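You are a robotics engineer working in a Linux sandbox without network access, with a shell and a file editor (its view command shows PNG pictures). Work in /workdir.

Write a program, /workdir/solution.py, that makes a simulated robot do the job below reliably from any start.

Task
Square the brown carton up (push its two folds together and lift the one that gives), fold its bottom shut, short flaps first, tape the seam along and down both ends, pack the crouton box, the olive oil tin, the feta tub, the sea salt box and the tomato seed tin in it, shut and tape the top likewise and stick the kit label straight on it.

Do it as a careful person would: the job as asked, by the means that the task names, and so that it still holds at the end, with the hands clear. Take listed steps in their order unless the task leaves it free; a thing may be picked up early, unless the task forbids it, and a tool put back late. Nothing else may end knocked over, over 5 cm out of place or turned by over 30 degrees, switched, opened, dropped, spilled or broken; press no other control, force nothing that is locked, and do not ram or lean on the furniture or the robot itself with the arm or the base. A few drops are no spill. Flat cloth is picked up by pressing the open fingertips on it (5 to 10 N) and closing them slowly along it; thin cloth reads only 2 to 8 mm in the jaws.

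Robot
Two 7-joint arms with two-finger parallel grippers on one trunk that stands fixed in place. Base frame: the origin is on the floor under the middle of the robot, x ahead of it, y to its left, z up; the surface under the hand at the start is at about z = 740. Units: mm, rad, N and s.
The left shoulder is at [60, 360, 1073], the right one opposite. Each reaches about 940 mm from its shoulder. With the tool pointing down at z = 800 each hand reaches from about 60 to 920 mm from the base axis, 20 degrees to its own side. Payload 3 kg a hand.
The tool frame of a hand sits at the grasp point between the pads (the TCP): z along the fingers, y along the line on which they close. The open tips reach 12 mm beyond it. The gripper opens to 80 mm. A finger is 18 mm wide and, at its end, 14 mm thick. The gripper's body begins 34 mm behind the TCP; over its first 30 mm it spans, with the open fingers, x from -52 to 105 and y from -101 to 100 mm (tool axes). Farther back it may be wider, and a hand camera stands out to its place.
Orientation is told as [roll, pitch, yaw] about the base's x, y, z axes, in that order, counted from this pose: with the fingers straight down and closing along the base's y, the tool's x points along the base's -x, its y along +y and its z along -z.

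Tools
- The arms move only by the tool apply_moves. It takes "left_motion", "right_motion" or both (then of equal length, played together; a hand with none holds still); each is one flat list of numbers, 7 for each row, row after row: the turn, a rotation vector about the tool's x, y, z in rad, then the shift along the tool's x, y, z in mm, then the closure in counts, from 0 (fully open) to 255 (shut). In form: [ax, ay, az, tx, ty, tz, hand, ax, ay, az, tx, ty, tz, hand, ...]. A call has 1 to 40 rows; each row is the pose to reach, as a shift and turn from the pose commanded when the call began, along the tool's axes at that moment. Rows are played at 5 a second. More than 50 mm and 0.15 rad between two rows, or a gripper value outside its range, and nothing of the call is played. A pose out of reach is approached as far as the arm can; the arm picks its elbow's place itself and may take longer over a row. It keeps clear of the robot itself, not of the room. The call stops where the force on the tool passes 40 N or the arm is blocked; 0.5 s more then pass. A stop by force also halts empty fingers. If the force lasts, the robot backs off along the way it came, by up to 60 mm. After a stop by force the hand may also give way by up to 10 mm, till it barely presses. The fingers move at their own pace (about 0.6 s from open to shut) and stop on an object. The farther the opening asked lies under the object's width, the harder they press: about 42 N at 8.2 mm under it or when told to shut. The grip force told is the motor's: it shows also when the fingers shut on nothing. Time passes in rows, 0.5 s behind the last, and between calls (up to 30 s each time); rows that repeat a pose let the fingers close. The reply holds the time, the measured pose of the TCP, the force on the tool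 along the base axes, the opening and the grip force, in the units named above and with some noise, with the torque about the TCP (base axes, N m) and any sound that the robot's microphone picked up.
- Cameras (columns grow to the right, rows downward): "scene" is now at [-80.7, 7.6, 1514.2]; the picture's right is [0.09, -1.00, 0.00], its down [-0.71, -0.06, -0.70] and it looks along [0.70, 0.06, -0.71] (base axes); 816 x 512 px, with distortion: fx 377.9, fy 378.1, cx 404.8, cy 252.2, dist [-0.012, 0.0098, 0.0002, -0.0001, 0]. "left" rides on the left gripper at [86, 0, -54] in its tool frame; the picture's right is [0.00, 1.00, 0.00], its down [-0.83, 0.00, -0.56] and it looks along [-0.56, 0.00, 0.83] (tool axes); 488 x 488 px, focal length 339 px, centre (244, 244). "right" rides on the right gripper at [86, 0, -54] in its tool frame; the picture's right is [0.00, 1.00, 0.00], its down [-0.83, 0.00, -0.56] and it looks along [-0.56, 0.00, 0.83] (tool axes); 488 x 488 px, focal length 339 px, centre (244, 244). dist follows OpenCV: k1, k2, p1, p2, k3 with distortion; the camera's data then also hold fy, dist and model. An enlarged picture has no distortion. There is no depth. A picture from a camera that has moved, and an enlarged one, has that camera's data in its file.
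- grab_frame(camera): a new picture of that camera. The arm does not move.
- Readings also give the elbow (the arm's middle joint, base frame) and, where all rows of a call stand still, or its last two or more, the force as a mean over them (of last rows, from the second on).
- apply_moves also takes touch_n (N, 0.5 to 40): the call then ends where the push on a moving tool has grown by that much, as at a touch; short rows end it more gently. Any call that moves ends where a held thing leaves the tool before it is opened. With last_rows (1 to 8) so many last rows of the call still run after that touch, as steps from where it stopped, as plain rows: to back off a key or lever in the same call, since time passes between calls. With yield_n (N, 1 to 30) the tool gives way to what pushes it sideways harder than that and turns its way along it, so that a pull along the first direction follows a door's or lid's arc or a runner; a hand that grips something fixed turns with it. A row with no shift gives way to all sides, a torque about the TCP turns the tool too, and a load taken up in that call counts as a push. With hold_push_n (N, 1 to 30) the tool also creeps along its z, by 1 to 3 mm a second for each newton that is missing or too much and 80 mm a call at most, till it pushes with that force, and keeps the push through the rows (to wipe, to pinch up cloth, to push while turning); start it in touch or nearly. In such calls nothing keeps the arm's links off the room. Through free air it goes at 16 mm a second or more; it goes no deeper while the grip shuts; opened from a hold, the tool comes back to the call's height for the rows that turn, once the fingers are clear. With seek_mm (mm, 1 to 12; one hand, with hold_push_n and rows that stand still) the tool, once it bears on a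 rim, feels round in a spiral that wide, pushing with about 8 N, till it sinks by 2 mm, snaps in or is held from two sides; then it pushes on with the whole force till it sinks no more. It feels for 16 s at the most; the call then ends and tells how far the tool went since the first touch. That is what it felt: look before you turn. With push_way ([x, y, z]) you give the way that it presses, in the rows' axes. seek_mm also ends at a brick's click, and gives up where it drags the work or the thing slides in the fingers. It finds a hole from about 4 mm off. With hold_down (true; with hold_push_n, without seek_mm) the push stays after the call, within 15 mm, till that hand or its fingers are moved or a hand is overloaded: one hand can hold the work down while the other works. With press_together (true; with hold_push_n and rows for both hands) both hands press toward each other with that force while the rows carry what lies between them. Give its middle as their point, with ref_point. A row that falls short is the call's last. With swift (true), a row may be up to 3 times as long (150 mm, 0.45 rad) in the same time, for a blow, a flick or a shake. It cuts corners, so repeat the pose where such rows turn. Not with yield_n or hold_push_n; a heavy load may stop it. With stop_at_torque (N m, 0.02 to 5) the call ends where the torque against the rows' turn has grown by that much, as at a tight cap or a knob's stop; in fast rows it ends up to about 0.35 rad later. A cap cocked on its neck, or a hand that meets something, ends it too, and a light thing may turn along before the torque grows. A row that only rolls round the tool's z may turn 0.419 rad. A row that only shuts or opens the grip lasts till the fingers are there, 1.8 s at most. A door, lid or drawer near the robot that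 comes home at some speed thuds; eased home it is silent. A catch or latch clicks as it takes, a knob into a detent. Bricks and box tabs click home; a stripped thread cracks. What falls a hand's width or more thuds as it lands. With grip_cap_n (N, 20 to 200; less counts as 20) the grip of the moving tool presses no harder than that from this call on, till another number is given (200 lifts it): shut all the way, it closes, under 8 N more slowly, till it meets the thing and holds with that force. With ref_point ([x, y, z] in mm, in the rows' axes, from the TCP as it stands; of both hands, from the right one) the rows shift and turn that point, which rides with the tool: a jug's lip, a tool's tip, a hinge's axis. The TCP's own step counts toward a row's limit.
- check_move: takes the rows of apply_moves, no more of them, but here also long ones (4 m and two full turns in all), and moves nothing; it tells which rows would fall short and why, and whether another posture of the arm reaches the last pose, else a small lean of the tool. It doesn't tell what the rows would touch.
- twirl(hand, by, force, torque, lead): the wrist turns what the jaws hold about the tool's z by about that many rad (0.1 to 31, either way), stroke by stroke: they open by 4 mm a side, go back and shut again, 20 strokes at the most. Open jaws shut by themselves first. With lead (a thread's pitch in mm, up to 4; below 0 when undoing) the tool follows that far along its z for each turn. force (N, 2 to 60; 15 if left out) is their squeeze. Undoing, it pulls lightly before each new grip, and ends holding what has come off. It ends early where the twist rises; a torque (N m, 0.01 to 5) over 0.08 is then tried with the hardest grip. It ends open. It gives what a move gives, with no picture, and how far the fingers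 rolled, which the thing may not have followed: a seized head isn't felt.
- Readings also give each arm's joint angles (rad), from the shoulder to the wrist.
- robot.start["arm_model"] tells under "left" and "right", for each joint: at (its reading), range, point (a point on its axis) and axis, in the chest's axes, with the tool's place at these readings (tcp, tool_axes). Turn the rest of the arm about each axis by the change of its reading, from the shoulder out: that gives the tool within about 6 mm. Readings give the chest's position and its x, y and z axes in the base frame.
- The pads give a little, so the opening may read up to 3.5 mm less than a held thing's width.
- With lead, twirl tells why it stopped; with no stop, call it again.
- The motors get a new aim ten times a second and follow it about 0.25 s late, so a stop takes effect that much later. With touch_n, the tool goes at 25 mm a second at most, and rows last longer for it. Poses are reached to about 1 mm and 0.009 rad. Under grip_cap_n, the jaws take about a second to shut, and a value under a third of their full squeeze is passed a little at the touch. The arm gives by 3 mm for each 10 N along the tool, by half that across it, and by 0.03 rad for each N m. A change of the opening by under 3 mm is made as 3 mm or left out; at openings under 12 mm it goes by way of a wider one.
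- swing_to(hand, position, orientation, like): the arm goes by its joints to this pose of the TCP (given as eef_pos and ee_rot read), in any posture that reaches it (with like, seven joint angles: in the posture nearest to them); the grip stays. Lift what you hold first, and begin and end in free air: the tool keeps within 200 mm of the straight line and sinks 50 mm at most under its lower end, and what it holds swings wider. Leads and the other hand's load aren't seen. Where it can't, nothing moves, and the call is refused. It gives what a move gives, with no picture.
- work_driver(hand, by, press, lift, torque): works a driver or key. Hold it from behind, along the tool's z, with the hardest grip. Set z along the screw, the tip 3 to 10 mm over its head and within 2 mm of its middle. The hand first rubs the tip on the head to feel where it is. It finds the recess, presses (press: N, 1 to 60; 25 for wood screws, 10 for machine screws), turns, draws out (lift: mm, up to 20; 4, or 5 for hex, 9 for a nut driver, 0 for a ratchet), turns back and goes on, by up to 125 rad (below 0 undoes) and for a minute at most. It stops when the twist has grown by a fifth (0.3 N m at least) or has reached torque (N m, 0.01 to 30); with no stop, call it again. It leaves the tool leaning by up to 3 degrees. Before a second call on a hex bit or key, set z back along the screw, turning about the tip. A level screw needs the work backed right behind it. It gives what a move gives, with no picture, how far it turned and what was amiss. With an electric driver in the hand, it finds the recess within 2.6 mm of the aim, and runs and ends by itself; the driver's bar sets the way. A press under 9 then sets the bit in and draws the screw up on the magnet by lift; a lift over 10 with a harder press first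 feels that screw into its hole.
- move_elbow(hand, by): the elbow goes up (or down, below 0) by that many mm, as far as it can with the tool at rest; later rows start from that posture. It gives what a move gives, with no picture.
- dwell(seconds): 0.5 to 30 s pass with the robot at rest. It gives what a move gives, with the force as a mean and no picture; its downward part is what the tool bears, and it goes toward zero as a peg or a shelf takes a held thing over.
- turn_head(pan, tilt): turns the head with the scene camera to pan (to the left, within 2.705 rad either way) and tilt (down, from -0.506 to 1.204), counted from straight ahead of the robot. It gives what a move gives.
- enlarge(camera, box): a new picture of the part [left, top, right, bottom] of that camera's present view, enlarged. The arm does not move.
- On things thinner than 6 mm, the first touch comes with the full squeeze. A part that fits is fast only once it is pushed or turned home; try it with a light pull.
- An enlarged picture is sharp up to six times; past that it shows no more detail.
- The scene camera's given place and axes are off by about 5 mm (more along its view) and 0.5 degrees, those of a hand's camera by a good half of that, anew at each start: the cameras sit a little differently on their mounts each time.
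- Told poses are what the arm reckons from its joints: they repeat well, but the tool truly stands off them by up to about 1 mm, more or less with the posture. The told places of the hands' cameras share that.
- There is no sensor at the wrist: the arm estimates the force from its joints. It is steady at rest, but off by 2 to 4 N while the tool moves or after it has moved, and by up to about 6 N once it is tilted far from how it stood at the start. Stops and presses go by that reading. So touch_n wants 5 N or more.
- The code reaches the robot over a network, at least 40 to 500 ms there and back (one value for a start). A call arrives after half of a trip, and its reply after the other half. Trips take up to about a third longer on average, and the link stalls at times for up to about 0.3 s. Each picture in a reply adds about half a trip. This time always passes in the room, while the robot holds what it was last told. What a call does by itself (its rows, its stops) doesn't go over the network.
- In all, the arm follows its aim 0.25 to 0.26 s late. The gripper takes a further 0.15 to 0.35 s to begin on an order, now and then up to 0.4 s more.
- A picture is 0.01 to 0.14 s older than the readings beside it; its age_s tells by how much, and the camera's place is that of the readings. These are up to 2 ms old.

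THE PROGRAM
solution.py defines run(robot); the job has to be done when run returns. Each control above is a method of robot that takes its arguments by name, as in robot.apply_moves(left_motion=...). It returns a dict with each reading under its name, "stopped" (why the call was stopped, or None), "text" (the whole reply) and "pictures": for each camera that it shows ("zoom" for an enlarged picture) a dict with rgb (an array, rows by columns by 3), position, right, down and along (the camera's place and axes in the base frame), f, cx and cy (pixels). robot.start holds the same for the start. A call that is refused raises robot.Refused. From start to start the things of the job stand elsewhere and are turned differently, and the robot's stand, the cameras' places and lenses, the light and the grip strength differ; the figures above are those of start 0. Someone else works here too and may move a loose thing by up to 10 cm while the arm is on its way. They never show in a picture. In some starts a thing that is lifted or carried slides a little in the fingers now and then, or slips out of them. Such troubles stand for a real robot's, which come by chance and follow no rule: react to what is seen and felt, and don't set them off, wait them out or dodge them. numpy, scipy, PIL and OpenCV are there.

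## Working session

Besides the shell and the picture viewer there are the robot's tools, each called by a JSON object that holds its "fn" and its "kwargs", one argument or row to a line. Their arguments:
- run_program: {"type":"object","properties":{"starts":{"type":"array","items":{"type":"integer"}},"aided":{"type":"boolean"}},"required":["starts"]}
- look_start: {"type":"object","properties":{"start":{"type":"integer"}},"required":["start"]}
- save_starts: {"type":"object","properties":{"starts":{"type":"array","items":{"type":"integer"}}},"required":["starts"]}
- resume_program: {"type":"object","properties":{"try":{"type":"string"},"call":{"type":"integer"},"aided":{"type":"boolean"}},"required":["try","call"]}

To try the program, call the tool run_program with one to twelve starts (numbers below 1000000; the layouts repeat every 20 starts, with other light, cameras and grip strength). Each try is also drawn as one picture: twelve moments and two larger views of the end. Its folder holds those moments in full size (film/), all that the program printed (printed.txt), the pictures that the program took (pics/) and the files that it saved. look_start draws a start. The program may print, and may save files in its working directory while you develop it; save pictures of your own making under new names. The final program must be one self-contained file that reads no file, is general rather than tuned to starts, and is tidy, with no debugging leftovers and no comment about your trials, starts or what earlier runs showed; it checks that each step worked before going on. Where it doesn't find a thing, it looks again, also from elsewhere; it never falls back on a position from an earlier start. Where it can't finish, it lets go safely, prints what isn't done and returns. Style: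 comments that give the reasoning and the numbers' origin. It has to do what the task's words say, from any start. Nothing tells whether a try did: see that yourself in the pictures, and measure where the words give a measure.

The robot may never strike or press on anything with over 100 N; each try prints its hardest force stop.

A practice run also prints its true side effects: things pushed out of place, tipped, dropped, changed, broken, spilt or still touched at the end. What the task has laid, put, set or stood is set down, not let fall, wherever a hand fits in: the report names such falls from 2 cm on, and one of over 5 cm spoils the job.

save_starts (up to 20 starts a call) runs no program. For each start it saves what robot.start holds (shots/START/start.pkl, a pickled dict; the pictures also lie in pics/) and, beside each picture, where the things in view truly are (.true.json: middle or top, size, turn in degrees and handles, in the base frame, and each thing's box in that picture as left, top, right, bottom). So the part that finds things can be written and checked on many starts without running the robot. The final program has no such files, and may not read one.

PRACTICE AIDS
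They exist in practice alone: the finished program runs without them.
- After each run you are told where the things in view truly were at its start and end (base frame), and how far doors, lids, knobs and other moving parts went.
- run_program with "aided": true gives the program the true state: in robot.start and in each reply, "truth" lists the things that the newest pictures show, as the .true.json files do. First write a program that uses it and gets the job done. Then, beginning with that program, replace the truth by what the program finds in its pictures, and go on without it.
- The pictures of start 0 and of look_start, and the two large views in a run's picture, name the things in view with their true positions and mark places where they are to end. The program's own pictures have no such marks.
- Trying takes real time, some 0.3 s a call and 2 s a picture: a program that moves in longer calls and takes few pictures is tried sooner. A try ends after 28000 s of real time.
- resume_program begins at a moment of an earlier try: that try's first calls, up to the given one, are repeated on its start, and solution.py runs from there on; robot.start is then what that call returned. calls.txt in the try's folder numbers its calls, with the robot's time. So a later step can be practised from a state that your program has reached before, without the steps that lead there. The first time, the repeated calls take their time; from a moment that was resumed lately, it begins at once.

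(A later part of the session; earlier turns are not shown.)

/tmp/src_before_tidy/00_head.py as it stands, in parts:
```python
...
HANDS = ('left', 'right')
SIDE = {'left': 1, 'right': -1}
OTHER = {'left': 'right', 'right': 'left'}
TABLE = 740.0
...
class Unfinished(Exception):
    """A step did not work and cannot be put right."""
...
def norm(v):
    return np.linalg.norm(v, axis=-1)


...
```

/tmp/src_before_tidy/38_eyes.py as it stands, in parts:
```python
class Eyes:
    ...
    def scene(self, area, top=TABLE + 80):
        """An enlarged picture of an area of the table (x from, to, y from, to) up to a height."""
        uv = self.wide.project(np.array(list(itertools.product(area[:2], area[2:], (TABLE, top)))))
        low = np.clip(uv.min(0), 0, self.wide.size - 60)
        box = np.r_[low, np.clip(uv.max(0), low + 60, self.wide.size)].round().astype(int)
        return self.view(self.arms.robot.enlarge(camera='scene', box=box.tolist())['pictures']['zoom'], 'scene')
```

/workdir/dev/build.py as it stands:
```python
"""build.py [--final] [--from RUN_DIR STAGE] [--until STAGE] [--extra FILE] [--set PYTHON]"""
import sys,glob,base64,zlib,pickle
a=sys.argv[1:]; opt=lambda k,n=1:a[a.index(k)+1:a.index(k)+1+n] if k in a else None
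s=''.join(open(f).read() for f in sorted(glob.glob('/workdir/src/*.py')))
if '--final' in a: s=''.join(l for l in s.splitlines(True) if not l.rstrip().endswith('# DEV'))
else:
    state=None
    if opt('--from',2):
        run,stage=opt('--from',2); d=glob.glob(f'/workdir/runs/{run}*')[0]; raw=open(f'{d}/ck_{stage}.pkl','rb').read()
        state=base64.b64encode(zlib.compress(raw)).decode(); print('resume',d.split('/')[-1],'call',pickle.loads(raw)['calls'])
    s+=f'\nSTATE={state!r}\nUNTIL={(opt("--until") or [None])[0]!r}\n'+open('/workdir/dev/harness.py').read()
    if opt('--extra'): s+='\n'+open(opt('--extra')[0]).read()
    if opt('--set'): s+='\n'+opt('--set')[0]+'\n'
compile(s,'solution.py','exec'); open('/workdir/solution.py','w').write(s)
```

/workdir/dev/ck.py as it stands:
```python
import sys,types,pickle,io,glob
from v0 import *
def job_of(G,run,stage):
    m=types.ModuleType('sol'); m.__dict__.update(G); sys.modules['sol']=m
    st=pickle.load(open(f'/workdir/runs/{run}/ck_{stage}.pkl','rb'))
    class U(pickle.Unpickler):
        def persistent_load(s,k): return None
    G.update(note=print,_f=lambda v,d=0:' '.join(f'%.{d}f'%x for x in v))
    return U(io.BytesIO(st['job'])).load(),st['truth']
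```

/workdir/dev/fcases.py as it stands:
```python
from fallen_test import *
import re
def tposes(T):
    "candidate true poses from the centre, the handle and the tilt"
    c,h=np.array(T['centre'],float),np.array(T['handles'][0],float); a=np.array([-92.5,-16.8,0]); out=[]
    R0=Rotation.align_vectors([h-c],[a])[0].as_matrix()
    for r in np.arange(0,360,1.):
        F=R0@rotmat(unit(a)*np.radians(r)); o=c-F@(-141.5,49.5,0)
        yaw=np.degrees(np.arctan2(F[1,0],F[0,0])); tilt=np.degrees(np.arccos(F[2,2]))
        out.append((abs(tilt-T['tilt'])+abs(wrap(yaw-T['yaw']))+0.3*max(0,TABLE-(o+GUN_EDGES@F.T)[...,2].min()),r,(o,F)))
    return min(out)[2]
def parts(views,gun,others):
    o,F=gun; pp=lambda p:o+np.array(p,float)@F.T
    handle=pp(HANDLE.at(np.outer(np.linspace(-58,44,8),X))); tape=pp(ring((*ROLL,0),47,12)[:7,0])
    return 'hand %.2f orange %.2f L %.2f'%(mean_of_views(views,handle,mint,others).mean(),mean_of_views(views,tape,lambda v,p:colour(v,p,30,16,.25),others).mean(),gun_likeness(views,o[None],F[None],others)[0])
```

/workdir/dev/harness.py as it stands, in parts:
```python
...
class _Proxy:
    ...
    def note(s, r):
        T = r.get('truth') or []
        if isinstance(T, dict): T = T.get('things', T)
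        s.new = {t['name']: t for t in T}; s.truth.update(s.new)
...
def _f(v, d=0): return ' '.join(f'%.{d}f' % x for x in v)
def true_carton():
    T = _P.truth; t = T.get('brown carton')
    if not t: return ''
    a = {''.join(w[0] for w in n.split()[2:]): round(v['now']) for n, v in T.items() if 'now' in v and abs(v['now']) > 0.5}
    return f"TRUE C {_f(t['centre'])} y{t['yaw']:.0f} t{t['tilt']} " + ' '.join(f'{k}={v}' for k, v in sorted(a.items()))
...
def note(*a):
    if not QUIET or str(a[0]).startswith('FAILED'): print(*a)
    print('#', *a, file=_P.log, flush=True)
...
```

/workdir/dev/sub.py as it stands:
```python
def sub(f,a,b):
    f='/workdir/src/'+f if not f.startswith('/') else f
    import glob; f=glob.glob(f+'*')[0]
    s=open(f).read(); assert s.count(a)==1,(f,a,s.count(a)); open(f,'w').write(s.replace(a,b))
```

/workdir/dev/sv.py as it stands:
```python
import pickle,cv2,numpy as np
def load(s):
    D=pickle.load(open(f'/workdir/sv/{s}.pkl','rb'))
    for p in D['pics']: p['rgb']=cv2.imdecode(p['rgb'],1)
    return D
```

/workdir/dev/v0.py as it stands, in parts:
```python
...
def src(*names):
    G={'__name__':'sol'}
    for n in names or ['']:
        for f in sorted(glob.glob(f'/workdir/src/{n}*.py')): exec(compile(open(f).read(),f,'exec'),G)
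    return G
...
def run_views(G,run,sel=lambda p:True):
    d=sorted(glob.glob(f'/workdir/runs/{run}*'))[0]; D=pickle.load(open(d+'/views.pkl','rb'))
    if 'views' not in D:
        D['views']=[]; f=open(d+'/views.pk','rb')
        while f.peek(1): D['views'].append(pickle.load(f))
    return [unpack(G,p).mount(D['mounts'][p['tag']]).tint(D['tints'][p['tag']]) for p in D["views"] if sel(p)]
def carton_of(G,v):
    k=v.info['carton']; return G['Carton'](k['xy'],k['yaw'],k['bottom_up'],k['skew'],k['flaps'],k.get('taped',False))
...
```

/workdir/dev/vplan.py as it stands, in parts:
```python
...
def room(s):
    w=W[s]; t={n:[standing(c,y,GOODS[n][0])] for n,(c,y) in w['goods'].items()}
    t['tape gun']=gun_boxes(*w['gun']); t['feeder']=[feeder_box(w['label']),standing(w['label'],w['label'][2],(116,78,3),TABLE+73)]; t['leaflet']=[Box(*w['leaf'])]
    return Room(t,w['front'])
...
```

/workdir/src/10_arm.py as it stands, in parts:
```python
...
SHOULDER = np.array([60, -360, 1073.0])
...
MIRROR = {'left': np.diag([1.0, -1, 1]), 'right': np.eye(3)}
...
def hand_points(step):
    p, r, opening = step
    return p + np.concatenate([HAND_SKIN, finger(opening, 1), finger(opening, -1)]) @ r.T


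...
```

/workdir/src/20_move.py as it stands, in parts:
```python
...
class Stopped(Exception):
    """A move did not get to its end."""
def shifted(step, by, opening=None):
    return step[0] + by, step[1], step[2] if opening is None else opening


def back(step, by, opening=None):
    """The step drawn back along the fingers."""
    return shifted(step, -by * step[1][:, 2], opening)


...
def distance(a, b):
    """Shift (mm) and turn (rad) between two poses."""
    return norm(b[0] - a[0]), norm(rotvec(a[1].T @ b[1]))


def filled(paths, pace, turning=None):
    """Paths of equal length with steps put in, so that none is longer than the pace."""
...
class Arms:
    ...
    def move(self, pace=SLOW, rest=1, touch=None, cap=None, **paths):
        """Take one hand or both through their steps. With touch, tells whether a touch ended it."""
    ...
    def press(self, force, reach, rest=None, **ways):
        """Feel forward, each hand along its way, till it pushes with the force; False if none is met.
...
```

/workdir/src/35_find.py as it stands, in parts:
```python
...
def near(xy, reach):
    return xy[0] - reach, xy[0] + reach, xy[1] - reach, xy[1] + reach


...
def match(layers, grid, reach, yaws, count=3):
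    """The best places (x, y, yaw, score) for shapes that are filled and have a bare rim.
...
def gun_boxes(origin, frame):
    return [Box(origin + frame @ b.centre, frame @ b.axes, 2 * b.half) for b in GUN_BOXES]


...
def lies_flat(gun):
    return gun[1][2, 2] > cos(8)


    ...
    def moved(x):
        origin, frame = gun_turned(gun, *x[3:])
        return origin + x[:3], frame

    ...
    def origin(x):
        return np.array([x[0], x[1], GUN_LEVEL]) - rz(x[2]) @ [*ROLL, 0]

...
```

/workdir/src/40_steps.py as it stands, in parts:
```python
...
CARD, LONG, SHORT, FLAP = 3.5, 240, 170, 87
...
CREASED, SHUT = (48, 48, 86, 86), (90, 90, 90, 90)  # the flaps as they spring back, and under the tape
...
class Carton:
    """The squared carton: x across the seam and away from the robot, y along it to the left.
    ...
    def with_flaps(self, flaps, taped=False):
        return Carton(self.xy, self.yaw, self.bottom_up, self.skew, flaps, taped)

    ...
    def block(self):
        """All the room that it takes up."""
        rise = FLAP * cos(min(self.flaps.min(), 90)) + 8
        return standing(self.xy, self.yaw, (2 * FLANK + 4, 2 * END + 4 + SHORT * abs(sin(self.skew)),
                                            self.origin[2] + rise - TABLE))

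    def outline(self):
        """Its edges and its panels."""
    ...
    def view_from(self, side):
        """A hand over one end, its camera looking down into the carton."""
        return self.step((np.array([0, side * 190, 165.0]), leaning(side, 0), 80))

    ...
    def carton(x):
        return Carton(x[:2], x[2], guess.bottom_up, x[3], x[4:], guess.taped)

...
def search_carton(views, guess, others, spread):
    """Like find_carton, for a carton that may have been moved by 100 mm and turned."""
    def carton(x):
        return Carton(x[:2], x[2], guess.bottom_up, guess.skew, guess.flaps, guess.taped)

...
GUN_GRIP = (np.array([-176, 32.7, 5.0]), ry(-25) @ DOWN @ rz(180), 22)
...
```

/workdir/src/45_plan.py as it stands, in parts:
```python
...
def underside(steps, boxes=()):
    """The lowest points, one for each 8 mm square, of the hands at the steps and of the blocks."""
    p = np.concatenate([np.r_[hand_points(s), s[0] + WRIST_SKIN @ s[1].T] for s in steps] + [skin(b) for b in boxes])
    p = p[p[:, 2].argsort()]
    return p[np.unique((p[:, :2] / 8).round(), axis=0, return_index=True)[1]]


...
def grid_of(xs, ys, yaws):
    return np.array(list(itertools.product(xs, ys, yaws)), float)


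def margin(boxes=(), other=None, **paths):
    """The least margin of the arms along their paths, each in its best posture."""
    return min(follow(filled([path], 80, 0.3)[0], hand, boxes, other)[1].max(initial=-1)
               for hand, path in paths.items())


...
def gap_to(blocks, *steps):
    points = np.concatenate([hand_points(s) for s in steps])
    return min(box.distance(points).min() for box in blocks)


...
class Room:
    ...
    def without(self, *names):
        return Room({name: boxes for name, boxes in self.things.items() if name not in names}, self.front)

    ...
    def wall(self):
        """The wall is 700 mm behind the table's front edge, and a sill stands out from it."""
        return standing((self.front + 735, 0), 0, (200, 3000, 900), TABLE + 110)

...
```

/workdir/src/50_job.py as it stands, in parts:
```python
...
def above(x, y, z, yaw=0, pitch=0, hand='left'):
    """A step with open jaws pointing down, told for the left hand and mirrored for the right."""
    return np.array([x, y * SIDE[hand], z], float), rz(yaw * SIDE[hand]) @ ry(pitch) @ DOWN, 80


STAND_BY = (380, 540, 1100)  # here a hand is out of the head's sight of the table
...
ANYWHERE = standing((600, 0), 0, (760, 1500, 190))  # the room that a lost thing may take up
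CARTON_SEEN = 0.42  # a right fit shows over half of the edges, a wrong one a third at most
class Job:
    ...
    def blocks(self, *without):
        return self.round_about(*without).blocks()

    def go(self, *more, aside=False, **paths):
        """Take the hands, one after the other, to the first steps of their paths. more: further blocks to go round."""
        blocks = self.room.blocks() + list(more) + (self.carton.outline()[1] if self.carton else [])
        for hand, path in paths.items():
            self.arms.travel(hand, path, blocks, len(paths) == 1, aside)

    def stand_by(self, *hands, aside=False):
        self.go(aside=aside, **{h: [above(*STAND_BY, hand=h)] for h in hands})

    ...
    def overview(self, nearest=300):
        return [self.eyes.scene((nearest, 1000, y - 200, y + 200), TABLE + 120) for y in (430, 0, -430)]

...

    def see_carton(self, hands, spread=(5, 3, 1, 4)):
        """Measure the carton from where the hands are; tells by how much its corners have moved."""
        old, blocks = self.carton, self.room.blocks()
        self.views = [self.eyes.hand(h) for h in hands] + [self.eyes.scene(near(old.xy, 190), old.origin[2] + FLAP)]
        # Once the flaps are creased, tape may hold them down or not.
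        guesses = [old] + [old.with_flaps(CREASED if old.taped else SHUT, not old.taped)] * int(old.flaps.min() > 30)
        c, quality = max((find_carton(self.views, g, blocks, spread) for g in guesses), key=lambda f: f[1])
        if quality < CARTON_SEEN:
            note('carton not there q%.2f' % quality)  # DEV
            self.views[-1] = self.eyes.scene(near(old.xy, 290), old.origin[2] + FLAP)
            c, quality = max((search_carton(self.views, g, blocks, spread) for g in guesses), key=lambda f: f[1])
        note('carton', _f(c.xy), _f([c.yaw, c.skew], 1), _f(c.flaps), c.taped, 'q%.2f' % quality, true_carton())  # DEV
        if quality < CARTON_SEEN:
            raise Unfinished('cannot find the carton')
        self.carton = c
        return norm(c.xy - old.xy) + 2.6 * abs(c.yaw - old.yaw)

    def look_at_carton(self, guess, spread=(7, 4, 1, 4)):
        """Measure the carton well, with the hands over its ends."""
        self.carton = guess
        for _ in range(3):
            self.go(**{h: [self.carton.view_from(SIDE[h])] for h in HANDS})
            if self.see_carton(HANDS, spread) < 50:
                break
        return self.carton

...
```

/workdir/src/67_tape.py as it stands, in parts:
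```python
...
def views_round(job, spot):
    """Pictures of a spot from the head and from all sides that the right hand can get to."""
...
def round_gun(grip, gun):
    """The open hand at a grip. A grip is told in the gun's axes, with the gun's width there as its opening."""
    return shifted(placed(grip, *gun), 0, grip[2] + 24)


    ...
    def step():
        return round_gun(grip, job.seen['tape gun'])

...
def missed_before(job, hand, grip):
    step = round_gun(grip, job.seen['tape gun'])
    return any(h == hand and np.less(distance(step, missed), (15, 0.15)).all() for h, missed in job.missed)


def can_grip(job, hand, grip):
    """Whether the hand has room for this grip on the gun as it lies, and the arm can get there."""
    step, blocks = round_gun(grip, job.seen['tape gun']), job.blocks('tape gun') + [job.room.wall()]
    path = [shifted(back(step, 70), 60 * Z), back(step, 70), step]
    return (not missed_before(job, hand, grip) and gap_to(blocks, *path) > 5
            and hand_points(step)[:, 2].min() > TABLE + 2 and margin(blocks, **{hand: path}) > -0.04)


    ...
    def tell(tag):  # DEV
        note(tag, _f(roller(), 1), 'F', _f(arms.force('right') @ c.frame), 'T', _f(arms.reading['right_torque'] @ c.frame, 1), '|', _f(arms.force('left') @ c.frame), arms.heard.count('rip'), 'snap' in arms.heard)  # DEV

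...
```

```bash
cd /workdir; cat > /tmp/t.py <<'EOF'
from v0 import *
from ck import job_of
import os
G=src(); globals().update(G)
seen={}
for d in sorted(glob.glob('/workdir/runs/*_start*'))[::-1]:
    run=os.path.basename(d); s=int(run.split('start')[1])%20
    for st in ('tape_bottom','tape_top'):
        if (s,st) in seen or not os.path.exists(f'{d}/ck_{st}.pkl'): continue
        try: job,truth=job_of(G,run,st)
        except Exception as e: continue
        c=job.carton; step=round_gun(GUN_GRIP,job.seen['tape gun']); blocks=job.room.without('tape gun').blocks()
        path=[shifted(back(step,70),60*Z),back(step,70),step]
        seen[s,st]=(run,round(gap_to([c.block()],*path)),round(gap_to(c.outline()[1],*filled([path],10)[0])),round(gap_to(blocks,*path)),round(margin(blocks+[c.block()],right=path),2),c.flaps[:2].round())
for k in sorted(seen): print(k,*seen[k])
EOF
./py /tmp/t.py
```

```text
(0, 'tape_bottom') 107_start0 56 61 68 0.38 [50. 46.]
(0, 'tape_top') 082_start20 58 64 238 0.38 [50. 46.]
(1, 'tape_bottom') 109_start1 93 95 49 0.08 [52. 46.]
(1, 'tape_top') 109_start1 103 105 272 0.09 [50. 47.]
(2, 'tape_bottom') 108_start2 154 159 32 0.28 [50. 46.]
(2, 'tape_top') 099_start42 126 131 255 0.28 [50. 46.]
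(3, 'tape_bottom') 108_start3 87 93 116 0.35 [50. 46.]
(3, 'tape_top') 099_start43 86 92 239 0.35 [50. 46.]
(4, 'tape_bottom') 111_start4 133 137 65 0.28 [50. 46.]
(4, 'tape_top') 111_start4 98 102 255 0.28 [50. 46.]
(5, 'tape_bottom') 107_start5 94 97 108 0.38 [51. 48.]
(5, 'tape_top') 084_start45 4 15 162 0.38 [50. 46.]
(6, 'tape_bottom') 111_start6 34 40 76 0.37 [49. 47.]
(6, 'tape_top') 111_start6 2 7 215 0.37 [49. 47.]
(7, 'tape_bottom') 099_start47 19 21 88 0.39 [50. 46.]
(7, 'tape_top') 099_start47 6 8 201 0.39 [50. 47.]
(8, 'tape_bottom') 084_start48 90 95 42 0.38 [51. 46.]
(8, 'tape_top') 084_start48 51 55 283 0.38 [51. 47.]
(9, 'tape_bottom') 111_start9 98 102 53 0.36 [50. 47.]
(9, 'tape_top') 099_start49 72 74 178 0.36 [50. 46.]
(10, 'tape_bottom') 099_start50 235 238 64 0.39 [50. 46.]
(10, 'tape_top') 099_start50 154 175 191 0.39 [50. 46.]
(11, 'tape_bottom') 109_start11 105 107 34 0.02 [52. 47.]
(11, 'tape_top') 109_start11 96 98 254 0.02 [52. 47.]
(12, 'tape_bottom') 108_start12 107 111 96 0.39 [50. 46.]
(12, 'tape_top') 084_start32 25 31 253 0.38 [50. 46.]
(13, 'tape_bottom') 110_start13 166 171 35 0.2 [49. 47.]
(13, 'tape_top') 110_start13 127 132 255 0.2 [50. 46.]
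(14, 'tape_bottom') 099_start54 75 77 88 0.16 [50. 47.]
(14, 'tape_top') 099_start54 15 20 294 0.16 [50. 47.]
(15, 'tape_bottom') 077_start15 63 67 100 0.38 [50. 47.]
(16, 'tape_bottom') 081_start36 108 114 36 0.38 [50. 46.]
(16, 'tape_top') 081_start36 113 119 221 0.38 [50. 46.]
(17, 'tape_bottom') 111_start17 99 103 121 0.32 [50. 46.]
(17, 'tape_top') 111_start17 94 98 254 0.32 [49. 46.]
(18, 'tape_bottom') 081_start38 55 59 79 0.38 [50. 46.]
(18, 'tape_top') 081_start38 62 70 198 0.38 [52. 45.]
(19, 'tape_bottom') 081_start39 51 53 39 0.37 [50. 47.]
(19, 'tape_top') 081_start39 86 88 254 0.37 [50. 47.]
```

```bash
cd /workdir; cat > /tmp/e.py <<'EOF'
from sub import sub
sub('67_', '''def grasp_gun(job, hand, grip):
    """Tells whether the gun is in the hand."""
''', '''def way_to(step):
    return [shifted(back(step, 70), 60 * Z), back(step, 70), step]


def grasp_gun(job, hand, grip):
    """Tells whether the gun is in the hand."""
''')
sub('67_', "job.go(**{hand: [shifted(back(step(), 70), 60 * Z), step()]})", "job.go(**{hand: way_to(step())[::2]})")
sub('67_', """    path = [shifted(back(step, 70), 60 * Z), back(step, 70), step]
    return (not missed_before(job, hand, grip) and gap_to(blocks, *path) > 5
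            and hand_points(step)[:, 2].min() > TABLE + 2 and margin(blocks, **{hand: path}) > -0.04)
""", """    return (not missed_before(job, hand, grip) and gap_to(blocks, *way_to(step)) > 5
            and hand_points(step)[:, 2].min() > TABLE + 2 and margin(blocks, **{hand: way_to(step)}) > -0.04)
""")
sub('67_', "underside([step, away, round_gun(GUN_GRIP, flat)], gun_boxes(*gun)", "underside([step, away, *way_to(round_gun(GUN_GRIP, flat))], gun_boxes(*gun)")
sub('67_', """        untouched = not job.gun_taken and not missed_before(job, 'right', GUN_GRIP)
        if lies_flat(job.seen['tape gun']) and (untouched or can_grip(job, 'right', GUN_GRIP)):
""", """        # At its home the gun is taken even where the hand brushes the carton, which is measured afterwards.
        at_home = not job.gun_taken or np.less(distance(job.seen['tape gun'], job.gun_home), (15, 0.1)).all()
        if lies_flat(job.seen['tape gun']) and (at_home and not missed_before(job, 'right', GUN_GRIP)
                                                or can_grip(job, 'right', GUN_GRIP)):
""")
sub('67_', "((0, -12), (0, -35), (180, 12), (180, 35), (180, 55)):", "((0, -12), (0, -35), (180, 12), (180, 35)):  # any steeper, the fingers slip")
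sub('67_', '''    """Pictures of a spot from the head and from all sides that the right hand can get to."""
    views, toward = [job.eyes.scene(near(spot, 260), TABLE + 200)], spot - SHOULDER
''', '''    """Pictures of a spot from the head and from all sides that the nearer hand can get to."""
    hand = 'left' if spot[1] > 0 else 'right'
    job.stand_by(OTHER[hand])
    views, toward = [job.eyes.scene(near(spot, 260), TABLE + 200)], spot - MIRROR[hand] @ SHOULDER
''')
sub('67_', """        if margin([ANYWHERE, job.room.wall(), *job.blocks()], right=[step]) > 0:
            with contextlib.suppress(Stopped):
                job.go(ANYWHERE, job.room.wall(), right=[step])
                views.append(job.eyes.hand('right'))
    return views
""", """        if margin([ANYWHERE, job.room.wall(), *job.blocks()], **{hand: [step]}) > 0:
            with contextlib.suppress(Stopped):
                job.go(ANYWHERE, job.room.wall(), **{hand: [step]})
                views.append(job.eyes.hand(hand))
    if hand == 'left':
        job.stand_by(hand)
    return views
""")
sub('67_', """        job.stand_by('left')
        views = views_round(job, spot)
""", """        views = views_round(job, spot)
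""")
sub('67_', """    arms.press(20, 14, free, left=-Z)
    tell('held')  # DEV
    arms.move(25,""", """    if not arms.press(20, 14, free, left=-Z):
        raise Stopped('the carton is not under the hand')
    tell('held')  # DEV
    arms.move(25,""")
sub('65_', "if flaps[:2].min() > 30 and flaps[2:].min() > 70:", "if flaps[:2].min() > 38 and flaps[2:].min() > 70:  # on a steeper long flap the hand would meet the edge")
sub('40_', '''def search_carton(views, guess, others, spread):
    """Like find_carton, for a carton that may have been moved by 100 mm and turned."""
''', '''def search_carton(views, guess, others, spread, reach, turn):
    """Like find_carton, for a carton that may have been moved and turned by so much."""
''')
sub('40_', """    shifts = [s for s in grid_of(range(-105, 106, 30), range(-105, 106, 30), (-14, 0, 14)) if norm(s[:2]) < 125]
""", """    steps = range(-reach, reach + 1, 30)
    shifts = [s for s in grid_of(steps, steps, range(-turn, turn + 1, 14)) if norm(s[:2]) < reach + 20]
""")
sub('50_', """            c, quality = max((search_carton(self.views, g, blocks, spread) for g in guesses), key=lambda f: f[1])
""", """            c, quality = max((search_carton(self.views, g, blocks, spread, 105, 14) for g in guesses),
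                             key=lambda f: f[1])
        if quality < CARTON_SEEN:
            self.go(ANYWHERE, aside=True, **{h: [above(*STAND_BY, hand=h)] for h in HANDS if h not in self.held})
            self.views = self.overview() + [self.eyes.hand(h) for h in HANDS]
            c, quality = max((search_carton(self.views, g, blocks, spread, 315, 42) for g in guesses),
                             key=lambda f: f[1])
""")
sub('50_', """            self.go(**{h: [self.carton.view_from(SIDE[h])] for h in HANDS})
""", """            self.go(**{h: [within_reach(self.carton.view_from(SIDE[h]), h)] for h in HANDS})
""")
sub('45_', '''def erecting_margin(flat, tube):''', '''def within_reach(step, hand):
    """The step, drawn toward the shoulder as far as the arm needs."""
    toward = (MIRROR[hand] @ SHOULDER - step[0]) * (1, 1, 0)
    steps = (shifted(step, part * toward) for part in np.arange(0, 0.4, 0.06))
    return next((s for s in steps if margin(**{hand: [s]}) > 0), step)


def erecting_margin(flat, tube):''')
EOF
./py /tmp/e.py
cat > /tmp/t.py <<'EOF'
from fcases import *
import multiprocessing as mp
cv2.setNumThreads(1)
def one(a):
    run,c,st,d=a
    job,_=job_of(G,run,st); V=run_views(G,run,lambda p:c-1<=p['call']<=c+5); k=carton_of(G,V[0])
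    g=Carton(k.xy+d[:2],k.yaw+d[2],k.bottom_up,0,CREASED); t=time.time(); out=f'{run} {len(V)} {k.bottom_up} '
    for gg in (g,g.with_flaps(SHUT,True)):
        f,q=search_carton(V,gg,job.room.without('tape gun').blocks(),(7,4,1,4),315,42)
        out+='| %s %.0f q%.2f '%((f.xy-k.xy).round(),f.yaw-k.yaw,q)
    return out+'%.0fs'%(time.time()-t)
C=[]
for run in ('111_start6','111_start4','111_start17'):
    log=open(f'/workdir/runs/{run}/log.txt').read().split('\n')
    calls=[int(l.split()[0]) for l in log if re.match(r'\d+ scene<.*overview<find_lost_gun',l)]
    firsts=[c for c in calls if c-1 not in calls]
    C+=[(run,firsts[0],'tape_bottom',np.array([100,-230,33.])),(run,firsts[-1],'tape_top',np.array([-40,250,-28.]))]
with mp.Pool(2) as p:
    for r in p.map(one,C,1): print(r)
EOF
timeout 560 ./py /tmp/t.py | cut -c1-200
```

```text
111_start6 5 True | [ 419. -116.] 72 q0.70 | [ 397. -135.] -8 q0.60 91s
111_start6 5 False | [-0. -0.] 1 q0.63 | [1. 0.] 0 q0.55 78s
111_start4 5 True | [-2. -0.] 0 q0.62 | [380.  -4.] 4 q0.36 86s
111_start4 5 False | [-1. -0.] 0 q0.70 | [ 0. -0.] 0 q0.52 80s
111_start17 5 True | [ 409. -176.] 86 q0.57 | [ 404. -180.] 83 q0.54 91s
111_start17 5 False | [ 0. -1.] 0 q0.71 | [ 1. -1.] 0 q0.51 87s
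```

```bash
cd /workdir; cat > /tmp/e.py <<'EOF'
from sub import sub
sub('40_', """    shifts = [s for s in grid_of(steps, steps, range(-turn, turn + 1, 14)) if norm(s[:2]) < reach + 20]
""", """    shifts = [s for s in grid_of(steps, steps, range(-turn, turn + 1, 14))  # further back, the leaflet would fit too
              if norm(s[:2]) < reach + 20 and 300 < guess.xy[0] + s[0] < 780]
""")
EOF
./py /tmp/e.py; timeout 560 ./py /tmp/t.py | cut -c1-200
```

```text
111_start6 5 True | [-5.  7.] 1 q0.62 | [-3.  7.] 0 q0.45 76s
111_start6 5 False | [-0. -0.] 1 q0.63 | [1. 0.] 0 q0.55 74s
111_start4 5 True | [-2. -0.] 0 q0.62 | [ 1. -0.] 0 q0.47 71s
111_start4 5 False | [-1. -0.] 0 q0.70 | [ 0. -0.] 0 q0.52 64s
111_start17 5 True | [-2. -1.] 1 q0.64 | [1. 0.] 0 q0.46 59s
111_start17 5 False | [ 0. -1.] 0 q0.71 | [ 1. -1.] 0 q0.51 61s
```

```bash
cd /workdir; cat > /tmp/e.py <<'EOF'
import re
p='/workdir/src/50_job.py'; s=open(p).read()
a=s.index("    def see_carton("); b=s.index("    def look_at_carton(")
s=s[:a]+'''    def see_carton(self, hands, spread=(5, 3, 1, 4)):
        """Measure the carton from where the hands are; tells by how much its corners have moved."""
        def seen(find, *how_far):
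            c, quality = max((find(self.views, g, self.room.blocks(), spread, *how_far) for g in guesses),
                             key=lambda f: f[1])
            note('carton', *how_far, _f(c.xy), _f([c.yaw, c.skew], 1), _f(c.flaps), c.taped, 'q%.2f' % quality, true_carton())  # DEV
            if quality >= CARTON_SEEN:
                self.carton = c
            return quality >= CARTON_SEEN

        old = self.carton
        # Once the flaps are creased, tape may hold them down or not.
        guesses = [old] + [old.with_flaps(CREASED if old.taped else SHUT, not old.taped)] * int(old.flaps.min() > 30)
        self.views = [self.eyes.hand(h) for h in hands] + [self.eyes.scene(near(old.xy, 190), old.origin[2] + FLAP)]
        if not seen(find_carton):
            self.views[-1] = self.eyes.scene(near(old.xy, 290), old.origin[2] + FLAP)
            if not seen(search_carton, 105, 14):
                self.go(ANYWHERE, aside=True, **{h: [above(*STAND_BY, hand=h)] for h in HANDS if h not in self.held})
                self.views = self.overview() + [self.eyes.hand(h) for h in HANDS]
                if not seen(search_carton, 315, 42):
                    raise Unfinished('cannot find the carton')
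                return np.inf
        return norm(self.carton.xy - old.xy) + 2.6 * abs(self.carton.yaw - old.yaw)

'''+s[b:]
open(p,'w').write(s)
EOF
./py /tmp/e.py; ./py dev/build.py --final; ./py dev/unused.py; grep -n "see_carton\|find_carton\|search_carton" src/*.py; cat src/70_pack.py src/75_label.py
```

```text
unused []
filled 375 {'o'}
undefined set()
twice []
src/40_steps.py:215:def find_carton(views, guess, others, spread):
src/40_steps.py:231:def search_carton(views, guess, others, spread, reach, turn):
src/40_steps.py:232:    """Like find_carton, for a carton that may have been moved and turned by so much."""
src/40_steps.py:241:    return max((find_carton(views, carton(x), others, spread) for x, _ in sorted(fits, key=lambda f: -f[1])[:4]),
src/50_job.py:162:    def see_carton(self, hands, spread=(5, 3, 1, 4)):
src/50_job.py:176:        if not seen(find_carton):
src/50_job.py:178:            if not seen(search_carton, 105, 14):
src/50_job.py:181:                if not seen(search_carton, 315, 42):
src/50_job.py:191:            if self.see_carton(HANDS, spread) < 50:
src/50_job.py:204:            if self.see_carton(list(paths(c))) < 7:
src/70_pack.py:20:    if job.see_carton(HANDS) > 7:
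src/70_pack.py:52:    job.see_carton([hand])


# ---------------------------------------------------------------------------------------------
# Turning the carton upright and packing it

def turn_upright(job):
    arms, c = job.arms, job.carton
    if not c.bottom_up:
        return
    job.look_round()
    height, before, landing, packing = job.room.for_turning(np.r_[c.xy, c.yaw])
    note('turn', height, *[f'[{_f(c.place)}] {c.cost:.0f} {c.hinder or ""}' for c in (before, landing, packing)])  # DEV
    clear_for(job, before, landing, packing)
    goal = Carton(landing.place[:2], landing.place[2], False, -c.skew)

    def grip(gap, up=0):
        return wall_grip(np.r_[c.xy, height + up], c.yaw, 0, gap)

    job.go(**pair([grip(18, 130)] + turn_over(c, goal, height)))
    if job.see_carton(HANDS) > 7:
        job.look_at_carton(job.carton)
        raise Stopped('the carton has been moved')
    job.carton = c
    arms.move(25, **pair([grip(18, 35)]))
    arms.move(**pair([grip(12), grip(6)]))
    free = {h: arms.force(h) for h in HANDS}  # DEV
    arms.move(CREEP, **pair([grip(-3.3)]))
    note('wall grip', [_f((arms.force(h) - free[h]) @ c.frame) for h in HANDS])  # DEV
    *way, stood = turn_over(c, goal, height)
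    job.aloft = True
    arms.move(18, **pair(way + [[shifted(s, 35 * Z) for s in stood]]))
    job.carton, job.work_place = goal, packing.place
    arms.move(**pair([[shifted(s, 8 * Z) for s in stood]]))
    arms.move(CREEP, **pair([stood]))
    job.aloft = False
    apart = {h: SIDE[h] * goal.frame @ Y for h in HANDS}
    arms.nudge(6, **{h: 18 * apart[h] for h in HANDS})
    arms.nudge(25, **{h: 130 * Z + 20 * apart[h] for h in HANDS})


FLOOR = TABLE + 2 * CARD  # on the short flaps; between them the floor is one layer lower
RIM = TABLE + 98  # the underside of the short flaps when they are shut


def see_packed(job, name, hand):
    """Look down into the carton for one of the goods, and note where it lies in it."""
    job.packed.pop(name, None)
    looks = [job.carton.inside(y, CARRY_LEVEL, 80) for y in (-35, 35)]  # two pictures tell how high it lies
    job.go(**{hand: looks})
    views = [job.eyes.hand(hand)]
    job.arms.move(25, **{hand: looks[1:]})
    job.see_carton([hand])
    c, views = job.carton, views + job.views[:1]
    walls = [standing(np.multiply(out, (SHORT / 2 + 60, LONG / 2 + 60)), 0, (*(420 - 300 * np.abs(out)), 185))
             for out in ((1, 0), (-1, 0), (0, 1), (0, -1))]  # thick, to shut out all that lies round the carton
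    others = [c.box(b) for b in walls + list(job.packed.values())]
    box = find_good(name, views, near(c.xy, 150), others, FLOOR - 2)
    if box:
        job.packed[name] = Box((box.centre - np.r_[c.xy, 0]) @ c.frame, c.frame.T @ box.axes, 2 * box.half)
    t = _P.truth[name]; note('packed', name, name in job.packed and _f([*job.packed[name].centre, job.packed[name].yaw(), 2 * job.packed[name].half[2]]), 'true', _f((np.array(t['centre']) - c.origin * (1, 1, 0)) @ c.frame), round(t['yaw'] - c.yaw), t['tilt'])  # DEV
    return name in job.packed


def push_to_end(job, hand, end, box):
    """The hand is too long to reach the ends; but jaws that open behind a thing push it there."""
    arms, c = job.arms, job.carton
    width, over = 2 * box.half[1], top_of(box) + 20
    arms.move(20, **{hand: [c.inside(0, over + 20, arms.aim[hand][2])]})
    arms.jaws(cap=200, **{hand: 0})
    arms.move(**{hand: [c.inside(-end * 26, over, 0, -end * 10)]})
    if arms.move(touch=9, **{hand: [c.inside(-end * 26, LOWEST, 0, -end * 10)]}):
        # There is no room behind it, so the fingertips draw it along by its top.
        arms.move(6, **{hand: [shifted(arms.aim[hand], c.frame @ (0, end * y, -2)) for y in (0, 35)]})
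    else:
        last = end * (LONG / 2 - 4 - width - 54)  # a finger's outer face is 54 from the middle of the open jaws
        spreading = [c.inside(last * u, LOWEST, 80 * u) for u in np.linspace(0, 1, 12)]
        arms.move(6, **{hand: [c.inside(0, LOWEST, 0)] + spreading})
        arms.move(6, **{hand: [c.inside(0, LOWEST + 5, 60)]})


def lower_in(job, hand, end):
    """Set the thing down in the middle, on what lies there, or a little toward an end. Returns its block."""
    arms, held = job.arms, job.grip[hand]
    floor = max([FLOOR - CARD * (end == 0)] + [top_of(b) for b in job.packed.values()
                                              if b.distance(np.array([26, end * 20, b.centre[2]])) < 12])
    level = max(LOWEST, floor + held.centre[2] + held.half[2])
    c = job.come_to_carton(lambda c: {hand: c.reaching_in(level, end)})
    arms.move(25, **{hand: [c.inside(0, TABLE + 180, 0)]})
    # Its fingers may have let the thing slide down, so the hand feels for the floor.
    if not arms.move(touch=9, **{hand: [c.inside(0, level + 24, 0), c.inside(end * 20, level + 10, 0, end * 9)]}):
        arms.move(CREEP, touch=7, **{hand: [c.inside(end * 20, level, 0, end * 9)]})
    note('lowered', 'level %.1f' % level, _f(arms.pose(hand)[0], 1), _f(arms.force(hand) @ c.frame), _f(arms.joints(hand), 1))  # DEV
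    if arms.pose(hand)[0][2] > level + 19:
        raise Stopped('something is in the way in the carton')
    job.let_go(hand, 2 * held.half[1] + 12)
    return standing((26, end * 28), 0, 2 * held.half, floor)


def put_in(job, name, end):
    """Pack one of the goods, unless it is there already, and see that it lies where it should."""
    def settle(box):
        if end:
            push_to_end(job, hand, end, box)
        arms.move(20, **{hand: [job.carton.inside(0, z, arms.aim[hand][2]) for z in (top_of(box) + 30, CARRY_LEVEL)]})
        if not see_packed(job, name, hand):
            raise Stopped(f'the {name} is not in the carton')

    arms, hand = job.arms, hand_for(job.seen[name])
    job.stand_by(*[h for h in HANDS if h != hand and abs(arms.aim[h][0][1]) < 400])
    lost = name not in job.room.things and name not in job.held.values()
    if not (lost and see_packed(job, name, hand)):
        hand = pick(job, name)
        settle(lower_in(job, hand, end))
    for _ in range(3 * abs(end)):
        if (end * job.packed[name].corners()[:, 1]).min() < 50:  # the open jaws will need that room in the middle
            job.go(**{hand: job.carton.reaching_in(LOWEST, end)})
            settle(job.packed[name])
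    if top_of(job.packed[name]) > RIM:
        raise Unfinished(f'the {name} stands too high in the carton')


def pack(job):
    """The two long things go to the ends; the other three are stacked between them, 90 mm high."""
    for name, end in zip(GOODS, (1, -1, 0, 0, 0)):
        if name not in job.packed:
            job.attempt(put_in, name, end)
    job.look_at_carton(job.carton)


# ---------------------------------------------------------------------------------------------
# The label

def take_label(job):
    arms = job.arms

    def grip(away=0, up=0):
        label = job.seen['kit label']
        return shifted(label_grip(label, 28), rz(label[2]) @ (-away, 0, up))

    for _ in range(5):
        job.go(left=[grip(60, 90), grip(25), grip(), grip(-10, 130)])
        if job.look('kit label', ['left']) > 25:
            continue
        arms.move(20, left=[grip(30, 25), grip(30, 5)])
        # The label's end sticks where it first meets the lower finger: 16 mm from its tip.
        arms.move(5, left=[grip(30, -14), grip(-1, -14), grip()])
        arms.jaws(cap=200, left=0)
        arms.move(6, left=[shifted(grip(-away, up), 0, 0) for away, up in ((0, 20), (10, 60), (10, 130))])
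        arms.ease(25, left=[shifted(grip(60, 140), 0, 0)])
        # The jaws cannot feel a label; but it must be gone from the feeder.
        area = near(job.seen['kit label'], 110)
        if find_label([job.eyes.hand('left'), job.eyes.scene(area)], area) is None:
            job.room.things['feeder'] = job.room.things['kit label'][1:]
            job.hold('left', 'kit label', None, [(0, 0, 40, 42), (0, 0, 85, 42)])
            return
        arms.jaws(left=28)
    raise Unfinished('cannot pick up the label')


def lay_label(job):
    arms = job.arms
    job.stand_by('right')
    if 'left' not in job.held:
        take_label(job)
    c = job.come_to_carton(lambda c: {'left': [c.label(0, 50), c.label(0), c.label(85.5, away=40)]})
    arms.move(left=[c.label(0, 8)])
    arms.ease(5, left=[c.label(0, -1), c.label(55, -1), c.label(68, -1)])
    arms.move(CREEP, touch=6, left=[c.label(85.5, -0.5)])
    note('laid', _f(arms.force('left') @ c.frame), arms.heard[-60:])  # DEV


def leave_label(job):
    """The glue also sticks to the lower finger, so the right hand holds the label down while that leaves."""
    arms, c = job.arms, job.carton
    holds = [c.fingers_on(-1, -42, -42, height, 30, 42) for height in (70, 0)]
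    job.go(right=holds)
    arms.move(20, right=[shifted(holds[1], 10 * Z)])
    arms.move(CREEP, right=[shifted(holds[1], 3 * Z)])
    arms.press(8, 10, right=-Z)
    job.let_go('left', 12)
    arms.ease(5, left=[back(arms.aim['left'], 40)])
    arms.ease(FAST, left=[shifted(arms.aim['left'], c.frame @ (0, 80, 100))])
    arms.nudge(right=20 * Z)


def rub_label(job):
    """Press the label on all along, and see that it lies flat and straight."""
    arms, c = job.arms, job.carton
    job.stand_by('left')
    if arms.aim['right'][0][2] > c.origin[2] + 100:
        job.go(right=[c.fingers_on(-1, -42, y, height, 30) for y, height in ((-43, 60), (43, 0))])
    for y in (-43, -14, 14, 43):
        arms.move(20, right=[c.fingers_on(-1, -42, y, height, 30) for height in (25, 10)])
        arms.move(CREEP, right=[c.fingers_on(-1, -42, y, 2, 30)])
        arms.press(8, 8, right=-Z)
        arms.nudge(right=22 * Z)
    arms.nudge(FAST, right=80 * Z)
    c = job.look_at_carton(c, (7, 4, 1, 0))
    x, quality = fit(lambda x: (c.at(LABEL_EDGES @ rz(x[2] - 90).T + (x[0], x[1], 8)), []),
                     (-42, 0, 0), (7, 12, 5), job.views)
    t = _P.truth['kit label']; note('label', _f(x, 1), 'q%.2f' % quality, 'true', _f((np.array(t['centre']) - c.origin) @ c.frame, 1), round(t['yaw'] - c.yaw + 90, 1), t['tilt'])  # DEV
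    if quality < 0.4 or abs(x[2]) > 5:
        raise Unfinished('the label does not lie flat and straight on the carton')


def stick_label(job):
    for step in (lay_label, leave_label, rub_label):
        job.attempt(step)
    job.stand_by(*HANDS)
```

```bash
cd /workdir; ./py dev/build.py --extra x/drop3.py --set "SEED=4;TRIPS=(0,0);IN_TAPING=1;SHOVE=0"
```

```text
(no output)
```

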